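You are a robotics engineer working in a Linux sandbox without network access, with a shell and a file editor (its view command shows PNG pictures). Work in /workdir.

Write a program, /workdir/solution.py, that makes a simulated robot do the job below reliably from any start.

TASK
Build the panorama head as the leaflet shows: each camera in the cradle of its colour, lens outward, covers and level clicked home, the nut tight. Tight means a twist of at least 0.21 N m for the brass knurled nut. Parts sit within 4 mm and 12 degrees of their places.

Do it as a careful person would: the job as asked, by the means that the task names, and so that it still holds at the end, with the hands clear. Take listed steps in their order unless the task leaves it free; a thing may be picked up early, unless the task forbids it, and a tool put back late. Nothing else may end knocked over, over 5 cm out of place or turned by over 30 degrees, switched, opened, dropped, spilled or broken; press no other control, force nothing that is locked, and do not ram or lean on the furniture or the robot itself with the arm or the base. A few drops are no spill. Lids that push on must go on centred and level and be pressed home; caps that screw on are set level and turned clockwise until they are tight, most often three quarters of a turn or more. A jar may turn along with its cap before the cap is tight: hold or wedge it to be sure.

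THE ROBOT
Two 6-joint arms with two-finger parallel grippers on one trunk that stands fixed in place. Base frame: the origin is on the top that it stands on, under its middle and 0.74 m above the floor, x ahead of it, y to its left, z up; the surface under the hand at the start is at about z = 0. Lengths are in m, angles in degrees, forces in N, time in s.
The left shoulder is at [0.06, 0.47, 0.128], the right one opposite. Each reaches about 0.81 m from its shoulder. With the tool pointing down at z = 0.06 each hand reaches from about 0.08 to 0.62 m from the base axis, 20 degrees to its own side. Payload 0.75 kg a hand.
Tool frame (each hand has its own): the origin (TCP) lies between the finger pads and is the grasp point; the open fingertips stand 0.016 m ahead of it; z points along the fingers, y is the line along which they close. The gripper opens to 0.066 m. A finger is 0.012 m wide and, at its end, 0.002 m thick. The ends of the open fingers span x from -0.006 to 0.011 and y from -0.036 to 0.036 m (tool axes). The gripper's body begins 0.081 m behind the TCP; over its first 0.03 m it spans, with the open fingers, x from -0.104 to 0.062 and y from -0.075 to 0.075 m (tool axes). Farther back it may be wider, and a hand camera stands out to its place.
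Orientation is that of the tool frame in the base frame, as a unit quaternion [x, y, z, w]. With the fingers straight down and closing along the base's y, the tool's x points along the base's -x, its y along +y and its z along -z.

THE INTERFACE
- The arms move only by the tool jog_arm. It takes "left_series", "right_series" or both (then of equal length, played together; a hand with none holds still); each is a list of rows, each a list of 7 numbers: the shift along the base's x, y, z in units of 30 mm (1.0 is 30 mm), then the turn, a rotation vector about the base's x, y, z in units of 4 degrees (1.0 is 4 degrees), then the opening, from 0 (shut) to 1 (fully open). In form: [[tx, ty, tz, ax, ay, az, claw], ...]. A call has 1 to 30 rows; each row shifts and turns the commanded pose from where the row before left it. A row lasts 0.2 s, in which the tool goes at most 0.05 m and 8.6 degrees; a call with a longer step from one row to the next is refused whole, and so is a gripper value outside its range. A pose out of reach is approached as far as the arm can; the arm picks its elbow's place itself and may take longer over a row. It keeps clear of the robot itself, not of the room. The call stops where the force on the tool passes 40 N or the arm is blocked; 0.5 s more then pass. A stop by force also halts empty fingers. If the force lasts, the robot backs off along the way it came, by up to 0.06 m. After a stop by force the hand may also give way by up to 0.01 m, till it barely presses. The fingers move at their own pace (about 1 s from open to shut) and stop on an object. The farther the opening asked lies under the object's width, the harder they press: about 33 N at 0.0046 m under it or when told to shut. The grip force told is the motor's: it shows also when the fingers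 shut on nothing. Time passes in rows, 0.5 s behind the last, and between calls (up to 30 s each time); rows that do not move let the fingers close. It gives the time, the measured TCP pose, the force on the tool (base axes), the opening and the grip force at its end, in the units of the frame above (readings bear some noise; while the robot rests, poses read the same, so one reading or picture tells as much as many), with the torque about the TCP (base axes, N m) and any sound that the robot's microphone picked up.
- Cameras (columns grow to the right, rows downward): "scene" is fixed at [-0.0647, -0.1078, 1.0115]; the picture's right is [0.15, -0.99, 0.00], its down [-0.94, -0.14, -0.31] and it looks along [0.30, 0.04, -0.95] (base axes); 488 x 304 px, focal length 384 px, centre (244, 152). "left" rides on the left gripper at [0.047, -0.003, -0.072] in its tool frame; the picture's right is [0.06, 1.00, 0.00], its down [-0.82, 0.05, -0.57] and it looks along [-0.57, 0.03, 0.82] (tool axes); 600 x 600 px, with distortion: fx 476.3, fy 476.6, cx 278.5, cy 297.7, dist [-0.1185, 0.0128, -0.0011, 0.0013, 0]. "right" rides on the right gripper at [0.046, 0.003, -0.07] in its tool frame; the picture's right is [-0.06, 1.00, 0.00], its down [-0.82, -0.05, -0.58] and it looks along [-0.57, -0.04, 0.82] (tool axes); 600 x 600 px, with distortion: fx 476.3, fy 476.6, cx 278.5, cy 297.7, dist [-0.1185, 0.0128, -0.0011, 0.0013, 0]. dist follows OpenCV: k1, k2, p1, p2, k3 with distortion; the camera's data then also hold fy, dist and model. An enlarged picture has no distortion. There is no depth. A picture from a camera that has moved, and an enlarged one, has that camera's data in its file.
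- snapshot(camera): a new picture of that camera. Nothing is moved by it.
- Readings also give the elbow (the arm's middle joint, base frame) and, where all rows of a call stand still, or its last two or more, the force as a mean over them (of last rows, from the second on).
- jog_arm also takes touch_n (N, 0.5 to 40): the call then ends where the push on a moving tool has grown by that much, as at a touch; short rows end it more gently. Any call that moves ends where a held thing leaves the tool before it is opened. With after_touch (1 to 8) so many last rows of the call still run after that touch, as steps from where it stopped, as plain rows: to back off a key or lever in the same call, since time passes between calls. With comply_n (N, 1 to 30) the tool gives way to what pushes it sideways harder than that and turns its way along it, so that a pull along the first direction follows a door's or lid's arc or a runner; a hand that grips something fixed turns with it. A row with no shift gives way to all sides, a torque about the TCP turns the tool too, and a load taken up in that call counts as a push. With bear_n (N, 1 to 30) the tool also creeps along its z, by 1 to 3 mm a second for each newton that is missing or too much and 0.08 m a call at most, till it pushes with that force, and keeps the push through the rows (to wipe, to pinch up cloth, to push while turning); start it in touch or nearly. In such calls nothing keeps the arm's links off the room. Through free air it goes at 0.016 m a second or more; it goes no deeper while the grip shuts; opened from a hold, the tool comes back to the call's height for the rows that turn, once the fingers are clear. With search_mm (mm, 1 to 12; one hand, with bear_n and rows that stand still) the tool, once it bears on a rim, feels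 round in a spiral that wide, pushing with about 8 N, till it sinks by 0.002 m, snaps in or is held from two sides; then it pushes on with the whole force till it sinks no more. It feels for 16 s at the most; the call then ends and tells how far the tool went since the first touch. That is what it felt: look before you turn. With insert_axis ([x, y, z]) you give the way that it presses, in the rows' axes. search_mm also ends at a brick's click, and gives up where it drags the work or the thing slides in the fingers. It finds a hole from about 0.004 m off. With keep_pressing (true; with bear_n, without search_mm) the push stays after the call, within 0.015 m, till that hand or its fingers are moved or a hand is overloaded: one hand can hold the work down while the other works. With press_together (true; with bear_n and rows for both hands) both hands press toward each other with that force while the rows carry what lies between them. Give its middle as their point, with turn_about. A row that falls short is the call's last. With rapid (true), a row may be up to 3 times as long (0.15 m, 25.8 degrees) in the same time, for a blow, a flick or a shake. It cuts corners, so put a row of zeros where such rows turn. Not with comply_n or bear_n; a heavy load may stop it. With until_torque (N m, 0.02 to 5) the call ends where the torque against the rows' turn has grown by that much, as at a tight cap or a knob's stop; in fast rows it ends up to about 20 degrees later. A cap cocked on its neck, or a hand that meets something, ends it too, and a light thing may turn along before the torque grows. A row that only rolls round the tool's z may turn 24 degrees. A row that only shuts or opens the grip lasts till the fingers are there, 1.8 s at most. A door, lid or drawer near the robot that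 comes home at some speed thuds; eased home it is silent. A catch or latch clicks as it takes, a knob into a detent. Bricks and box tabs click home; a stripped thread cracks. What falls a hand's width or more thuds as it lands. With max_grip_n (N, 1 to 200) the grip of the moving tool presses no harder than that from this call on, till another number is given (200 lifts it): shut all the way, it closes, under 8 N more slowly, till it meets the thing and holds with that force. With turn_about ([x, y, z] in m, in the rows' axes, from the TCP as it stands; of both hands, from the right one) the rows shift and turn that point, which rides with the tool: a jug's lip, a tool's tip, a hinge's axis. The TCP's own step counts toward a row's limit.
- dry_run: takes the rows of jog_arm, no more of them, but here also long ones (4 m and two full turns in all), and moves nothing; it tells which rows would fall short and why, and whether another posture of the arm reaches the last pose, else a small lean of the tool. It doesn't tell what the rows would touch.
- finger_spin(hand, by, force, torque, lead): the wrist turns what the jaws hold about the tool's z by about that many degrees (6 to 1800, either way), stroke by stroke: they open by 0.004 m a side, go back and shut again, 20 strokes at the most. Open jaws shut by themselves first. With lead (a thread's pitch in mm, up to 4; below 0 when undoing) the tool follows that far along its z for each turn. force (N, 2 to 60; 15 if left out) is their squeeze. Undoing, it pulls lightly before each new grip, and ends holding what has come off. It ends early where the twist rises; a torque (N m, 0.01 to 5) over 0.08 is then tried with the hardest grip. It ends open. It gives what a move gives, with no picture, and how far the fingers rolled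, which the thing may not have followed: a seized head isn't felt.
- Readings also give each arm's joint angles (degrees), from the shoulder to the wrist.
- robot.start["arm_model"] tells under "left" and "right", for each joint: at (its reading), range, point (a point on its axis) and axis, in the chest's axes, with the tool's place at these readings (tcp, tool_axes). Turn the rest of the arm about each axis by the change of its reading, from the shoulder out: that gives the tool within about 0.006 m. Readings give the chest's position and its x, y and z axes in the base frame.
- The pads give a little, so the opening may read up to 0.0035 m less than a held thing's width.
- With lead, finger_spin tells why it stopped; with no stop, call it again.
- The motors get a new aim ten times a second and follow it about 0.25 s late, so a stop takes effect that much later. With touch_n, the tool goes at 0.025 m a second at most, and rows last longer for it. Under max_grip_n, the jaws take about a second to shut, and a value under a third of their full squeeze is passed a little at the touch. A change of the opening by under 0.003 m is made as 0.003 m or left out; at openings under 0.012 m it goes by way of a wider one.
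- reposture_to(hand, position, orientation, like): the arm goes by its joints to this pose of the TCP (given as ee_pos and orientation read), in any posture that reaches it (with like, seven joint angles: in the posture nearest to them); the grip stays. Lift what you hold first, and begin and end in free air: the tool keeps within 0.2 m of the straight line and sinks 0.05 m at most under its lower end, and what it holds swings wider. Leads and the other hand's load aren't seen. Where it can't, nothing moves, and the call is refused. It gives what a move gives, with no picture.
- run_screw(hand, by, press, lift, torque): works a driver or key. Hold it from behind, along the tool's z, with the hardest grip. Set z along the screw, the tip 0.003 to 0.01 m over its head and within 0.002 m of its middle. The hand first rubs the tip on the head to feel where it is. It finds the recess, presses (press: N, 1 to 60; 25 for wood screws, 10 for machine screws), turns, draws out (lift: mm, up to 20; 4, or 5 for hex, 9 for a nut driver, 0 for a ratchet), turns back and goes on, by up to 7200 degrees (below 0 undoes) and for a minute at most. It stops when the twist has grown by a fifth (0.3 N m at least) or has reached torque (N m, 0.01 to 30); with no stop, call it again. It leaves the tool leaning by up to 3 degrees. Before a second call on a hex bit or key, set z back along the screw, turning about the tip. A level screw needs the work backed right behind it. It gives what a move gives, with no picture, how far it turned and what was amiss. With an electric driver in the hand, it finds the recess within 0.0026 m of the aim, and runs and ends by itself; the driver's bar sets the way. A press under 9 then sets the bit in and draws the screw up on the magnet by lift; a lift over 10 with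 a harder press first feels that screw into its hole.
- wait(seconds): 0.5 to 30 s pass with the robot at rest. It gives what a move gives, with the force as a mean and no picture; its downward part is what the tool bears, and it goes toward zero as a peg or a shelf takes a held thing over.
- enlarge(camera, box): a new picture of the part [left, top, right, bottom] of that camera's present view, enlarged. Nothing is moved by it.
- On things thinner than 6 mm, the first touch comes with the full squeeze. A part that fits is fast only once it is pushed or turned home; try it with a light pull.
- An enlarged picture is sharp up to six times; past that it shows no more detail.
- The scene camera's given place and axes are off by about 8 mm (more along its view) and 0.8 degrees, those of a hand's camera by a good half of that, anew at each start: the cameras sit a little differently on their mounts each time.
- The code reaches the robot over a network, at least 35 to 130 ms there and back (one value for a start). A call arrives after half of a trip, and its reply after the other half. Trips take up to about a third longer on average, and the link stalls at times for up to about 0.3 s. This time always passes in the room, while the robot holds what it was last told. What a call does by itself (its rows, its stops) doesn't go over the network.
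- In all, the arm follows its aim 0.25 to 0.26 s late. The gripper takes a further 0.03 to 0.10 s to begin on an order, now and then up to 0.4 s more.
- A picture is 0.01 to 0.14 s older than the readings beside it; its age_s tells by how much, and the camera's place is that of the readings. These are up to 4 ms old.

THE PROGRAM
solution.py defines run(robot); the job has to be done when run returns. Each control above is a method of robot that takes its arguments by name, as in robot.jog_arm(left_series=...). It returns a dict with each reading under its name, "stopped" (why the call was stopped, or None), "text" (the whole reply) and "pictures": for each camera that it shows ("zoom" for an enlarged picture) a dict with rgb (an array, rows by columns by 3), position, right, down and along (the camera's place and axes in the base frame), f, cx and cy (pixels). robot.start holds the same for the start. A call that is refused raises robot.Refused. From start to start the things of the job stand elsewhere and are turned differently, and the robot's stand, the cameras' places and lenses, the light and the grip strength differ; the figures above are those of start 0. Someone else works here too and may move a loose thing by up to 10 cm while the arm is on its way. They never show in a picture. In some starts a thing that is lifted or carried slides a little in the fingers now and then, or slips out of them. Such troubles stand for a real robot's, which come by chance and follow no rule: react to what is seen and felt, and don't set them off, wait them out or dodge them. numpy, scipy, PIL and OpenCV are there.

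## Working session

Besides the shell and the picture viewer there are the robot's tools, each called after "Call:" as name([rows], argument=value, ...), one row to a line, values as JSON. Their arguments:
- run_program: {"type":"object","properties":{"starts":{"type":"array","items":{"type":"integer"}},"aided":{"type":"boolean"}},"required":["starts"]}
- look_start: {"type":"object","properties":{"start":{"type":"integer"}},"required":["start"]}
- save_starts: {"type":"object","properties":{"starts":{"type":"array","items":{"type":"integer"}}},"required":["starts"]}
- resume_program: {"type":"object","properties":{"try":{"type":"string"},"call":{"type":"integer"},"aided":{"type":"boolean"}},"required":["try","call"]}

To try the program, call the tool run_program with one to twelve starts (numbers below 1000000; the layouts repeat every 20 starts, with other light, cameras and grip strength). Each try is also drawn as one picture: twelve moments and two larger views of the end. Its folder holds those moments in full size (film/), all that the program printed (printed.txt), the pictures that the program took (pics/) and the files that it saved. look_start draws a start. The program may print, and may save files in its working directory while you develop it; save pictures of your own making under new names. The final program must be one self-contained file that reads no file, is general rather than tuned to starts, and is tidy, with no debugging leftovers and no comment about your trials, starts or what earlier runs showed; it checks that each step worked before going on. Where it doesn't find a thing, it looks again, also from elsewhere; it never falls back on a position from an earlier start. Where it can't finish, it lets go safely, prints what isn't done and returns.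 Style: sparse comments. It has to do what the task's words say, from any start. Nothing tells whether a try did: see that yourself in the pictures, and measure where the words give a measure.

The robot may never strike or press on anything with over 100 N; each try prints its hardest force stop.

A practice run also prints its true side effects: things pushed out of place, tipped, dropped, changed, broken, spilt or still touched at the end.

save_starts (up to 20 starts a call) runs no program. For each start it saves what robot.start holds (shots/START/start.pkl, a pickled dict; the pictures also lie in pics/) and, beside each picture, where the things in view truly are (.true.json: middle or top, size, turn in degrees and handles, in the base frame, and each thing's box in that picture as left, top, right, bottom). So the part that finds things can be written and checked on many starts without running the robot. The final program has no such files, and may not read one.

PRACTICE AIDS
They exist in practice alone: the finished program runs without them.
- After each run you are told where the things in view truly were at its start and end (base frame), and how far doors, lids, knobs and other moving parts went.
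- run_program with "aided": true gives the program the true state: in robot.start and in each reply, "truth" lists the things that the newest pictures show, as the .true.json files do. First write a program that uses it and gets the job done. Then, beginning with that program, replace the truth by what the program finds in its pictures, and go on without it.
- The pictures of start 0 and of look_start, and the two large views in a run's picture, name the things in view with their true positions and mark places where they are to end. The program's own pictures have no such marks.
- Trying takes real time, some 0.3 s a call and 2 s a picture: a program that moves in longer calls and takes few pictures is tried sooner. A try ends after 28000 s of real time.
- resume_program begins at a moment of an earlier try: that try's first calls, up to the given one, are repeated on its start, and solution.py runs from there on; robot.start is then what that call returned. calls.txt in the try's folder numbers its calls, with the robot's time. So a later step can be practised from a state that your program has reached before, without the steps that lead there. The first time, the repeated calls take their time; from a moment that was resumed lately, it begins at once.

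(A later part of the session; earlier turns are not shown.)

```bash
cd /workdir && ls dev && wc -l dev/*.py
```

```text
a_geom.py
an1.py
an2.py
b_mesh.py
build.sh
c1.py
c_shapes.py
d_fit.py
dbg.py
e1.py
e2.py
e_arm.py
f_scene.py
g_find.py
h1.py
h2.py
h3.py
h_plan.py
headP.pkl
headP2.pkl
headfits.pkl
i_job.py
k1.py
k2.py
k3.py
kin0.py
last.sh
lib.py
m1.py
m2.py
m3.py
mont.py
p1.py
p2.py
p3.py
p4.py
p5.py
p6.py
shapefit.py
t1.py
t2.py
t3.py
t4.py
t5.py
t6.py
v1.py
v2.py
x_common.py
xlib.py
xlib2.py
   142 dev/a_geom.py
    18 dev/an1.py
    12 dev/an2.py
    68 dev/b_mesh.py
    23 dev/c1.py
    79 dev/c_shapes.py
   218 dev/d_fit.py
    10 dev/dbg.py
    11 dev/e1.py
    42 dev/e2.py
   302 dev/e_arm.py
   200 dev/f_scene.py
    37 dev/g_find.py
    46 dev/h1.py
    10 dev/h2.py
    11 dev/h3.py
   158 dev/h_plan.py
   262 dev/i_job.py
    19 dev/k1.py
     7 dev/k2.py
    18 dev/k3.py
    18 dev/kin0.py
     8 dev/lib.py
     9 dev/m1.py
    13 dev/m2.py
    10 dev/m3.py
    11 dev/mont.py
    67 dev/p1.py
    19 dev/p2.py
    11 dev/p3.py
    16 dev/p4.py
    27 dev/p5.py
    29 dev/p6.py
    34 dev/shapefit.py
    13 dev/t1.py
    25 dev/t2.py
    37 dev/t3.py
    17 dev/t4.py
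    23 dev/t5.py
    16 dev/t6.py
     3 dev/v1.py
     7 dev/v2.py
    41 dev/x_common.py
    31 dev/xlib.py
    41 dev/xlib2.py
  2219 total
```

```bash
cd /workdir/dev && cat a_geom.py b_mesh.py c_shapes.py
```

```text
"""Builds the panorama head with two arms, guided by the hand cameras."""
import itertools
import math
from dataclasses import dataclass

import cv2
import numpy as np

MM = 1e-3
DEG = math.pi / 180
EX, EY, EZ = np.eye(3)


# ---------------------------------------------------------------- geometry

def unit(v):
    v = np.asarray(v, float)
    return v / (np.linalg.norm(v, axis=-1, keepdims=True) + 1e-15)


def norm(v):
    return float(np.linalg.norm(v))


def rot(v):
    return cv2.Rodrigues(np.asarray(v, float))[0]


def rotvec(R):
    w = np.array([R[2, 1] - R[1, 2], R[0, 2] - R[2, 0], R[1, 0] - R[0, 1]]) / 2
    s, c = norm(w), (np.trace(R[:3, :3]) - 1) / 2
    if s < 1e-6:
        return w if c > 0 else cv2.Rodrigues(np.array(R[:3, :3]))[0].ravel()
    return w * math.atan2(s, c) / s


def rx(a):
    c, s = math.cos(a), math.sin(a)
    return np.array([[1, 0, 0], [0, c, -s], [0, s, c]])


def ry(a):
    c, s = math.cos(a), math.sin(a)
    return np.array([[c, 0, s], [0, 1, 0], [-s, 0, c]])


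def rz(a):
    c, s = math.cos(a), math.sin(a)
    return np.array([[c, -s, 0], [s, c, 0], [0, 0, 1]])


def pose(p=(0, 0, 0), R=None):
    T = np.eye(4)
    T[:3, 3] = p
    if R is not None:
        T[:3, :3] = R
    return T


def inv(T):
    return pose(-T[:3, :3].T @ T[:3, 3], T[:3, :3].T)


def apply(T, points):
    return np.asarray(points) @ T[:3, :3].T + T[:3, 3]


def shifted(T, d):
    return pose(T[:3, 3] + d, T[:3, :3])


def nudged(T, step):
    """T shifted by step[:3] and turned about its own origin by step[3:], in base axes."""
    return pose(T[:3, 3] + step[:3], rot(step[3:]) @ T[:3, :3])


def gap(A, B):
    """The step that nudges A to B."""
    return np.r_[B[:3, 3] - A[:3, 3], rotvec(B[:3, :3] @ A[:3, :3].T)]


def tilt_of(T):
    return math.acos(min(1.0, max(-1.0, T[2, 2])))


def wrap(a):
    return (a + math.pi) % (2 * math.pi) - math.pi


def from_quat(q):
    x, y, z, w = unit(q)
    return rot(unit([x, y, z]) * 2 * math.atan2(norm([x, y, z]), w))


def to_quat(R):
    v = rotvec(R)
    return [*map(float, unit(v) * math.sin(norm(v) / 2)), math.cos(norm(v) / 2)]


def pointing(heading, lean=0.0):
    """Tool axes for fingers that point down and lean toward heading; the camera is behind."""
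    return rz(heading) @ ry(math.pi - lean)


# -------------------------------------------------------------- kinematics

UPPER_ARM = np.array([0.0596, 0.0, 0.3])
FOREARM = 0.3
HAND = 0.1998
JOINT_LOW = np.array([-150, -80, 27, -120, 18, -163]) * DEG
JOINT_HIGH = np.array([150, 64, 160, 120, 116, 163]) * DEG


def forward(shoulder, q):
    """Tool pose, joint points and joint axes."""
    R0 = rz(q[0])
    R1 = R0 @ ry(q[1])
    R2 = R1 @ ry(q[2])
    R3 = R2 @ rz(q[3])
    R4 = R3 @ ry(q[4])
    elbow = shoulder + R1 @ UPPER_ARM
    wrist = elbow + R2[:, 2] * FOREARM
    points = np.array([shoulder, shoulder, elbow, wrist, wrist, wrist])
    axes = np.array([EZ, R0[:, 1], R0[:, 1], R2[:, 2], R3[:, 1], R4[:, 2]])
    return pose(wrist + R4[:, 2] * HAND, R4 @ rz(q[5])), points, axes


def inverse(shoulder, T):
    """Joint angles, elbow up and wrist bent down, for one pose or a stack; nan when too far."""
    w = T[..., :3, 3] - T[..., :3, 2] * HAND - shoulder
    upper, bend = norm(UPPER_ARM), math.atan2(UPPER_ARM[0], UPPER_ARM[2])
    c = ((w * w).sum(-1) - upper ** 2 - FOREARM ** 2) / (2 * upper * FOREARM)
    knee = np.arccos(np.where(np.abs(c) <= 1, c, np.nan))
    q0 = np.arctan2(w[..., 1], w[..., 0])
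    q1 = (np.arctan2(np.hypot(w[..., 0], w[..., 1]), w[..., 2]) - bend
          - np.arctan2(FOREARM * np.sin(knee), upper + FOREARM * c))
    q2 = knee + bend
    s0, c0, s1, c1 = np.sin(q0), np.cos(q0), np.sin(q1 + q2), np.cos(q1 + q2)
    forearm = np.array([[c0 * c1, s0 * c1, -s1], [-s0, c0, 0 * c0], [c0 * s1, s0 * s1, c1]])
    M = np.einsum("ij...,...jk->ik...", forearm, T[..., :3, :3])
    return np.stack([q0, q1, q2, np.arctan2(M[1, 2], M[0, 2]), np.arctan2(np.hypot(M[0, 2], M[1, 2]), M[2, 2]),
                     np.arctan2(M[2, 1], -M[2, 0])], -1)


# ------------------------------------------------------------------ meshes

PAINTS = ("red", "green", "blue", "yellow", "orange", "brass", "lime", "black", "white", "steel",
          "bore", "finger", "tray", "ground")
PAINT = {name: i for i, name in enumerate(PAINTS)}


def oblong(length, width, radius, z, steps=3):
    """A ring of points: a rectangle with rounded corners, in mm."""
    a = (np.arange(4)[:, None] + np.linspace(0, 1, steps + 1)) * math.pi / 2
    x = np.array([1, -1, -1, 1])[:, None] * (length / 2 - radius) + radius * np.cos(a)
    y = np.array([1, 1, -1, -1])[:, None] * (width / 2 - radius) + radius * np.sin(a)
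    return np.c_[x.ravel(), y.ravel(), np.full(x.size, z)]


def circle(diameter, z, count=32, phase=0.0):
    a = phase + np.arange(count) * 2 * math.pi / count
    radius = diameter / 2 * (1 + (1 - math.cos(math.pi / count)) * 2 / 3 * (count > 8))
    return np.c_[radius * np.cos(a), radius * np.sin(a), np.full(count, z)]


def hexagon(across_flats, z):
    return circle(across_flats / math.cos(30 * DEG), z, 6)


def loft(rings, paint, at=None, hollow=False):
    """Skins rings that run up the outside and on over the top; paint may be one per band."""
    rings = np.array(rings, float) * MM
    count, n = rings.shape[:2]
    paints = [paint] * count if isinstance(paint, str) else list(paint)
    verts, tris, labels = list(rings.reshape(-1, 3)), [], []
    for i in range(count if hollow else count - 1):
        for j in range(n):
            a, b = i * n + j, i * n + (j + 1) % n
            c, d = (i + 1) % count * n + (j + 1) % n, (i + 1) % count * n + j
            tris += [(a, b, c), (a, c, d)]
            labels += [PAINT[paints[i]]] * 2
    if not hollow:
        verts += [rings[0].mean(0), rings[-1].mean(0)]
        for j in range(n):
            top = (count - 1) * n
            tris += [(count * n, (j + 1) % n, j), (count * n + 1, top + j, top + (j + 1) % n)]
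            labels += [PAINT[paints[0]], PAINT[paints[-1]]]
    verts = np.array(verts)
    return verts if at is None else apply(at, verts), np.array(tris), np.array(labels)


class Mesh:
    """Closed solids with the edges that can show in a picture."""

    def __init__(self, *solids):
        starts = np.cumsum([0] + [len(s[0]) for s in solids])
        self.verts = np.vstack([s[0] for s in solids])
        self.tris = np.vstack([s[1] + k for s, k in zip(solids, starts)])
        self.labels = np.concatenate([s[2] for s in solids])
        a, b, c = (self.verts[self.tris[:, k]] for k in range(3))
        self.normals = unit(np.cross(b - a, c - a))
        self.levels = (self.normals * a).sum(1)
        owner = {(t[k], t[(k + 1) % 3]): i for i, t in enumerate(self.tris.tolist()) for k in range(3)}
        edges = np.array([(u, v, i, owner[v, u]) for (u, v), i in owner.items() if u < v])
        bend = (self.normals[edges[:, 2]] * self.normals[edges[:, 3]]).sum(1)
        painted = self.labels[edges[:, 2]] != self.labels[edges[:, 3]]
        keep = (bend < 0.9999) | painted
        self.edges, self.painted, self.sharp = edges[keep], painted[keep], bend[keep] < 0.5
        self.centre = (self.verts.min(0) + self.verts.max(0)) / 2
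        self.radius = float(np.linalg.norm(self.verts - self.centre, axis=1).max())


# ------------------------------------------------------------------ shapes

DECK = 14 * MM
POST_TOP = 104.5 * MM
TRAY_FLOOR = 4 * MM
COLOURS = ("blue", "green", "red")
CRADLES = {colour: pose(R=rz((240 - k * 120) * DEG)) @ pose([0, -52 * MM, DECK]) for k, colour in enumerate(COLOURS)}
SOCKET = pose(rz(-30 * DEG) @ [66 * MM, 0, DECK])
HOLDERS = [pose([58 * MM, y * MM, TRAY_FLOOR]) for y in (-76, 4, 84)]


def block(length, width, radius, *levels):
    """Rings of a rounded block; each level is a height and how far the outline is drawn in there."""
    return [oblong(length - 2 * inset, width - 2 * inset, max(radius - inset, 0.3), z) for z, inset in levels]


def turned(*levels, count=32):
    return [circle(diameter, z, count) for z, diameter in levels]


def head_mesh():
    solids = [loft(turned((2.3, 174), (14, 174), count=72), "steel"),
              loft([hexagon(13, 14), hexagon(13, 85.8), hexagon(8, 89)], "steel", pose(R=rz(30 * DEG))),
              loft(turned((89, 7.8), (103, 7.8), (104.5, 5), count=16), "steel")]
    for colour, at in CRADLES.items():
        rings = block(67, 35, 3.2, (0, 0), (12.3, 0), (12.9, 0.6)) + block(59.6, 27.6, 1.4, (12.9, -1.45), (11.45, 0), (0, 0))
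        solids.append(loft(rings, colour, at, hollow=True))
    bore = [circle(d, z, 24, 7.5 * DEG) for d, z in ((25.2, 7), (23.2, 6), (23.2, 0))]
    solids.append(loft([oblong(31, 31, 6, 0, 5), oblong(31, 31, 6, 6.4, 5), oblong(29.8, 29.8, 5.4, 7, 5)] + bore,
                       "black", SOCKET, hollow=True))
    return Mesh(*solids)


def camera_mesh(colour):
    rings = (block(58, 26, 4, (0, 1.4), (1.4, 0), (43.3, 0), (44, 0.7))
             + block(33.4, 12.4, 1.2, (44, -1.2), (42.8, 0), (20, 0)))
    return Mesh(loft(rings, [colour] * 5 + ["bore"] * 2),
                loft(turned((0, 22.9), (5, 22.9), (6, 20.8), count=24), "black", pose([0, -0.013, 0.029], rx(90 * DEG))),
                loft([oblong(46, 28, 0.1, z, 1) for z in (0, 0.15)], "black", pose([0, 0.013, 0.026], rx(-90 * DEG))))


def clamp_mesh():
    a = np.arange(24) * 15 * DEG
    radius = 6.8 / np.cos((a - 30 * DEG) % (60 * DEG) - 30 * DEG)
    bore = [np.c_[radius * np.cos(a), radius * np.sin(a), np.full(24, z)] for z in (18, 0)]
    hub = loft(turned((0, 30), (18, 30), count=24) + bore, ["orange", "orange", "bore", "orange"], hollow=True)
    arm = block(54, 21.9, 4.8, (0, 0), (5.4, 0), (5.9, 0.5))
    return Mesh(hub, *[loft(arm, "orange", pose(R=rz((30 + k * 120) * DEG)) @ pose([36 * MM, 0, 0])) for k in range(3)])


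def tray_mesh(holders):
    frame = block(48.6, 27.8, 2.5, (0, 0), (10, 0)) + block(36, 14.2, 1.5, (10, 0), (0.2, 0))
    return Mesh(loft(block(207, 267, 9, (0, 0), (9, 0), (9, 3.5), (4, 3.5)), "tray"),
                *[loft(frame, "white", at) for at in holders])


def finger_mesh():
    """The finger on the tool's +y side, with the grip shut."""
    def ring(z, left, right, inner, outer):
        return [(right, inner, z), (right, outer, z), (left, outer, z), (left, inner, z)]
    return [ring(-66, -27, 25, 6, 27), ring(-44.4, -23.5, 21.5, 5.5, 27), ring(15.8, -1.6, 8.8, 0, 1.8)]


HEAD = head_mesh()
CELL = Mesh(loft(block(32, 11, 2, (0, 0.8), (0.8, 0), (24, 0), (31, 0), (33.5, 0), (34, 0.5)),
                 ["yellow", "yellow", "black", "yellow", "yellow", "yellow"]))
COVER = Mesh(loft(block(42, 21, 3, (0, 0), (11.8, 0), (13, 1.2)), "black"))
TUBE = Mesh(loft(turned((0, 26), (1, 27.9), (57, 27.9), (58, 26), (58, 16.2), (0, 16.2)),
                 ["steel"] * 4 + ["bore", "steel"], hollow=True))
LEVEL = Mesh(loft(turned((0, 19), (1.5, 22), (20.9, 22), (22, 19.8), (22, 16.8)), ["white"] * 4 + ["lime"]))
NUT = Mesh(loft(turned((0, 20), (4, 20), (4, 28), (5, 30), (14.8, 30), (16, 27.6), (16, 8.6), (0, 8.6)),
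                ["brass"] * 6 + ["bore", "brass"], hollow=True))
CLAMP = clamp_mesh()
CAMERAS = {colour: camera_mesh(colour) for colour in COLOURS}
TRAYS = {"camera tray": tray_mesh(HOLDERS), "parts tray": tray_mesh([])}
FINGERS = {1: Mesh(loft(finger_mesh(), "finger")),
           -1: Mesh(loft(np.array(finger_mesh())[:, ::-1] * [1, -1, 1], "finger"))}
```

```bash
cd /workdir/dev && cat d_fit.py
```

```text
# --------------------------------------------------------- contour fitting

# Log chroma of each paint: red over green, blue over green.
CHROMA = {"red": (0.92, -0.04), "green": (-0.52, -0.42), "blue": (-0.33, 0.50), "yellow": (0.16, -1.0),
          "orange": (0.67, -1.25), "brass": (0.24, -0.95), "lime": (-0.35, -1.2)}


class View:
    """A picture without distortion; at is the camera's pose as the robot reads it."""

    def __init__(self, picture, gains=(1, 1, 1)):
        self.rgb = picture["rgb"].astype(np.float32) * np.array(gains, np.float32)
        self.f, self.c = picture["f"], np.array([picture["cx"], picture["cy"]]) - 0.5
        self.size = np.array(self.rgb.shape[1::-1])
        u, _, vt = np.linalg.svd(np.array([picture["right"], picture["down"], picture["along"]]).T)
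        self.at = pose(picture["position"], u @ vt)
        self.light = float(np.percentile(self.rgb[::6, ::6].mean(2), 80))

    def project(self, X):
        return X[..., :2] / np.maximum(X[..., 2:], 1e-4) * self.f + self.c

    def rays(self, uv):
        uv = np.atleast_2d(uv)
        return np.c_[(uv - self.c) / self.f, np.ones(len(uv))]

    def inside(self, uv, margin=0):
        return ((uv > margin) & (uv < self.size - 1 - margin)).all(-1)

    def sample(self, uv):
        uv = uv.astype(np.float32)
        return cv2.remap(self.rgb, uv[..., 0], uv[..., 1], cv2.INTER_LINEAR, borderMode=cv2.BORDER_REPLICATE)


def white_balance(rgb):
    """Gains that make the table grey."""
    pixels = rgb[::4, ::4].reshape(-1, 3) + 1.0
    chroma = np.log(pixels[:, ::2] / pixels[:, 1:2])
    pale = (np.abs(chroma).max(1) < 0.25) & (pixels[:, 1] > 0.6 * np.percentile(pixels[:, 1], 85))
    u, v = np.percentile(chroma[pale], 55, axis=0) if pale.sum() > 200 else (0, 0)
    return np.exp([-u, 0, -v])


def likeness(rgb, paint, light):
    """How well colours go with a paint, from 0 to 1."""
    logs = np.log(rgb + 10.0)
    u, v = logs[..., 0] - logs[..., 1], logs[..., 2] - logs[..., 1]
    shade = rgb.mean(-1) / light
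    if paint in CHROMA:
        a, b = CHROMA[paint]
        along = (u * a + v * b) / (a * a + b * b)
        across = (u * b - v * a) / math.hypot(a, b)
        hue = np.arctan2(across, np.maximum(along * math.hypot(a, b), 0) + 0.15)
        return np.clip((along - 0.3) / 0.25, 0, 1) * np.exp(-(hue / 0.33) ** 4)
    grey = np.exp(-((u * u + v * v) / 0.3 ** 2) ** 2)
    if paint in ("black", "finger"):
        return np.exp(-((u * u + v * v) / 0.4 ** 2) ** 2) * np.clip((0.55 - shade) / 0.2, 0, 1)
    return grey * np.clip((shade - 0.15) / 0.2, 0, 1) if paint == "white" else 0.3 + 0.7 * grey


class Backdrop:
    """The front faces of bodies (mesh, pose in the camera's frame), for casting rays."""

    def __init__(self, bodies):
        self.groups = []
        for mesh, T in bodies:
            front = mesh.normals @ inv(T)[:3, 3] > mesh.levels + 1e-9
            a, b, c = apply(T, mesh.verts)[mesh.tris[front]].transpose(1, 0, 2)
            planes = np.array([np.cross(b, c), np.cross(c, a), np.cross(a, b)])
            planes /= (planes[0] * a).sum(1)[:, None]
            self.groups.append((apply(T, mesh.centre), mesh.radius, planes, mesh.labels[front]))

    def cast(self, rays):
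        """Depth, paint and body of the first hit along each ray."""
        nearness = np.zeros(len(rays))
        paint, body = np.full(len(rays), PAINT["ground"]), np.full(len(rays), -1)
        ways = unit(rays)
        for k, (centre, radius, planes, labels) in enumerate(self.groups):
            rows = np.flatnonzero(centre @ centre - (ways @ centre) ** 2 < radius ** 2)
            if len(rows) and len(labels):
                r = rays[rows]
                hits = np.minimum(np.minimum(r @ planes[0].T, r @ planes[1].T), r @ planes[2].T) >= 0
                i, j = np.nonzero(hits)
                near = (r[i] * planes[:, j].sum(0)).sum(1)
                order = np.argsort(near)
                order = order[near[order] > nearness[rows[i[order]]]]
                i, j = rows[i[order]], j[order]
                nearness[i], paint[i], body[i] = near[order], labels[j], k
        return 1 / np.maximum(nearness, 1e-3), paint, body


@dataclass
class Contour:
    edge: np.ndarray
    share: np.ndarray
    points: np.ndarray
    uv: np.ndarray
    normal: np.ndarray
    inner: np.ndarray
    outer: np.ndarray


def contour(view, mesh, T, backdrop, count):
    """Points on the visible outlines and paint borders of a body, with the paints on both sides."""
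    front = mesh.normals @ inv(T)[:3, 3] > mesh.levels
    first, second = front[mesh.edges[:, 2]], front[mesh.edges[:, 3]]
    X = apply(T, mesh.verts)
    shown = (first != second) | (first & second & mesh.painted)
    shown &= (X[mesh.edges[:, 0], 2] > 0.015) & (X[mesh.edges[:, 1], 2] > 0.015)
    ids = np.flatnonzero(shown)
    a, b = view.project(X[mesh.edges[ids, 0]]), view.project(X[mesh.edges[ids, 1]])
    seen = ((np.maximum(a, b) > 0) & (np.minimum(a, b) < view.size)).all(1)
    ids, a, b = ids[seen], a[seen], b[seen]
    length = np.linalg.norm(b - a, axis=1)
    ends = np.cumsum(length)
    total = ends[-1] if len(ends) else 0.0
    along = np.arange(0.5, total, max(3.0, total / count))
    k = np.searchsorted(ends, along)
    share, edge = 1 - (ends[k] - along) / length[k], ids[k]
    points = (mesh.verts[mesh.edges[edge, 0]] * (1 - share[:, None])
              + mesh.verts[mesh.edges[edge, 1]] * share[:, None])
    X = apply(T, points)
    uv = view.project(X)
    normal = unit(b[k] - a[k])[:, ::-1] * [-1, 1] * np.where(first[edge], 1, -1)[:, None]
    inner = mesh.labels[np.where(first[edge], mesh.edges[edge, 2], mesh.edges[edge, 3])]
    depth, paint, _ = backdrop.cast(view.rays(np.vstack([uv + 2.5 * normal, uv - 1.5 * normal])))
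    n = len(uv)
    outer, free = paint[:n], depth[:n] - X[:, 2]
    slack = 1.0 * MM + 8 * X[:, 2] / view.f
    keep = view.inside(uv, 4) & (free > -slack) & (depth[n:] > X[:, 2] - 2 * slack) & (paint[n:] == inner)
    keep &= (outer != inner) | (free > 1.5 * slack)
    keep &= (inner != PAINT["bore"]) | (first & second)[edge]
    keep &= (outer != PAINT["finger"]) | ((inner != PAINT["black"]) & (free > 0))
    return Contour(*(v[keep] for v in (edge, share, points, uv, normal, inner, outer)))


def edge_scores(view, c, reach):
    """For each point, how likely its border lies at each offset along the normal, and that offset."""
    stride = max(1.0, reach / 16)
    half = int(math.ceil(reach / stride))
    offsets = np.arange(-half - 4, half + 5) * stride
    line = c.uv[:, None] + offsets[:, None] * c.normal[:, None]
    side = (c.normal[:, ::-1] * [-1, 1])[:, None]
    rgb = sum(view.sample(line + side * t) for t in (-2, -1, 0, 1, 2)) / 5
    rgb = (rgb[:, :-2] + 2 * rgb[:, 1:-1] + rgb[:, 2:]) / 4
    slope = np.linalg.norm(rgb[:, 2:] - rgb[:, :-2], axis=2)
    before, here, after = slope[:, 1:-3], slope[:, 2:-2], slope[:, 3:-1]
    peak = (here >= before) & (here > after)
    fine = np.clip(0.5 * (after - before) / np.maximum(2 * here - before - after, 1e-3), -0.5, 0.5)
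    within, beyond = (rgb[:, :-6] + rgb[:, 1:-5]) / 2, (rgb[:, 6:] + rgb[:, 5:-1]) / 2
    contrast = np.linalg.norm(within - beyond, axis=2) / (np.minimum(within, beyond).mean(2) + 25)
    score = peak * contrast ** 2 / (contrast ** 2 + 0.2 ** 2) * here / (here + 4)
    for inner, outer in set(zip(c.inner.tolist(), c.outer.tolist())):
        rows = (c.inner == inner) & (c.outer == outer)
        a, b = PAINTS[inner], PAINTS[outer]
        if "bore" in (a, b):
            lit, dark, paint = (within, beyond, a) if b == "bore" else (beyond, within, b)
            score[rows] *= (lit[rows].sum(2) > dark[rows].sum(2)) * (0.03 + 0.97 * likeness(lit[rows], paint, view.light))
            continue
        score[rows] *= 0.03 + 0.97 * likeness(within[rows], a, view.light)
        if a != b and a not in ("white", "steel"):
            score[rows] *= 1 - 0.92 * likeness(beyond[rows], a, view.light)
        if a != b and (b in CHROMA or b == "black"):
            score[rows] *= 0.1 + 0.9 * likeness(beyond[rows], b, view.light)
            score[rows] *= 1 - 0.7 * likeness(within[rows], b, view.light)
    score *= view.inside(line[:, 4:-4], 2)
    return score, offsets[4:-4] + fine * stride


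def pixel_rows(view, X, normal, origin):
    """How far points move along their normals, in pixels, as a body shifts and turns about origin."""
    g = np.c_[normal, -(normal * X[:, :2]).sum(1) / X[:, 2]] * (view.f / X[:, 2:])
    return np.hstack([g, np.cross(X - origin, g)])


@dataclass
class Fit:
    """A pose in the camera's frame, what the picture alone tells of it, and the share of outline found."""
    T: np.ndarray
    information: np.ndarray
    pull: np.ndarray
    found: float
    points: int


def fit_pose(view, members, T, prior, others=(), reaches=(16, 8, 4, 3), count=500, start=None):
    """Fits a rigid group of (mesh, offset) to the picture; T and prior are the pose's belief."""
    belief, T = T, T if start is None else start
    H, pull, found, n = np.zeros((6, 6)), np.zeros(6), 0.0, 0
    for reach in reaches:
        bodies = [(mesh, T @ offset) for mesh, offset in members]
        backdrop = Backdrop(bodies + list(others))
        whole = sum(mesh.radius for mesh, _ in members)
        parts = [contour(view, mesh, at, backdrop, count * mesh.radius / whole) for mesh, at in bodies]
        for part, (_, offset) in zip(parts, members):
            part.points = apply(offset, part.points)
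        c = Contour(*(np.concatenate(v) for v in zip(*(vars(p).values() for p in parts))))
        n = len(c.uv)
        if n < 8:
            return Fit(T, np.zeros((6, 6)), np.zeros(6), 0.0, n)
        score, offsets = edge_scores(view, c, reach)
        rows = np.arange(n)
        for spread in reach * np.array([0.7, 0.5, 0.35, 0.25]):
            X = apply(T, c.points)
            misses = offsets - ((view.project(X) - c.uv) * c.normal).sum(1)[:, None]
            weights = score / (1 + (misses / spread) ** 2) ** 2
            best = weights.argmax(1)
            miss, weight = misses[rows, best], weights[rows, best]
            J = pixel_rows(view, X, c.normal, T[:3, 3])
            noise = (0.4 + 0.2 * spread + 0.06 * MM * view.f / X[:, 2]) * math.sqrt(max(1, n / 40))
            weighted = J.T * (weight / noise ** 2)
            H, pull = weighted @ J, weighted @ miss
            step = np.linalg.solve(H + prior, pull + prior @ gap(T, belief))
            T, pull = nudged(T, step), pull - H @ step
        close = np.abs(miss - J @ step) < 1.3 + 0.15 * MM * view.f / X[:, 2]
        found = float(np.mean(close & (score[rows, best] > 0.12)))
    return Fit(T, H, pull, found, n)
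```

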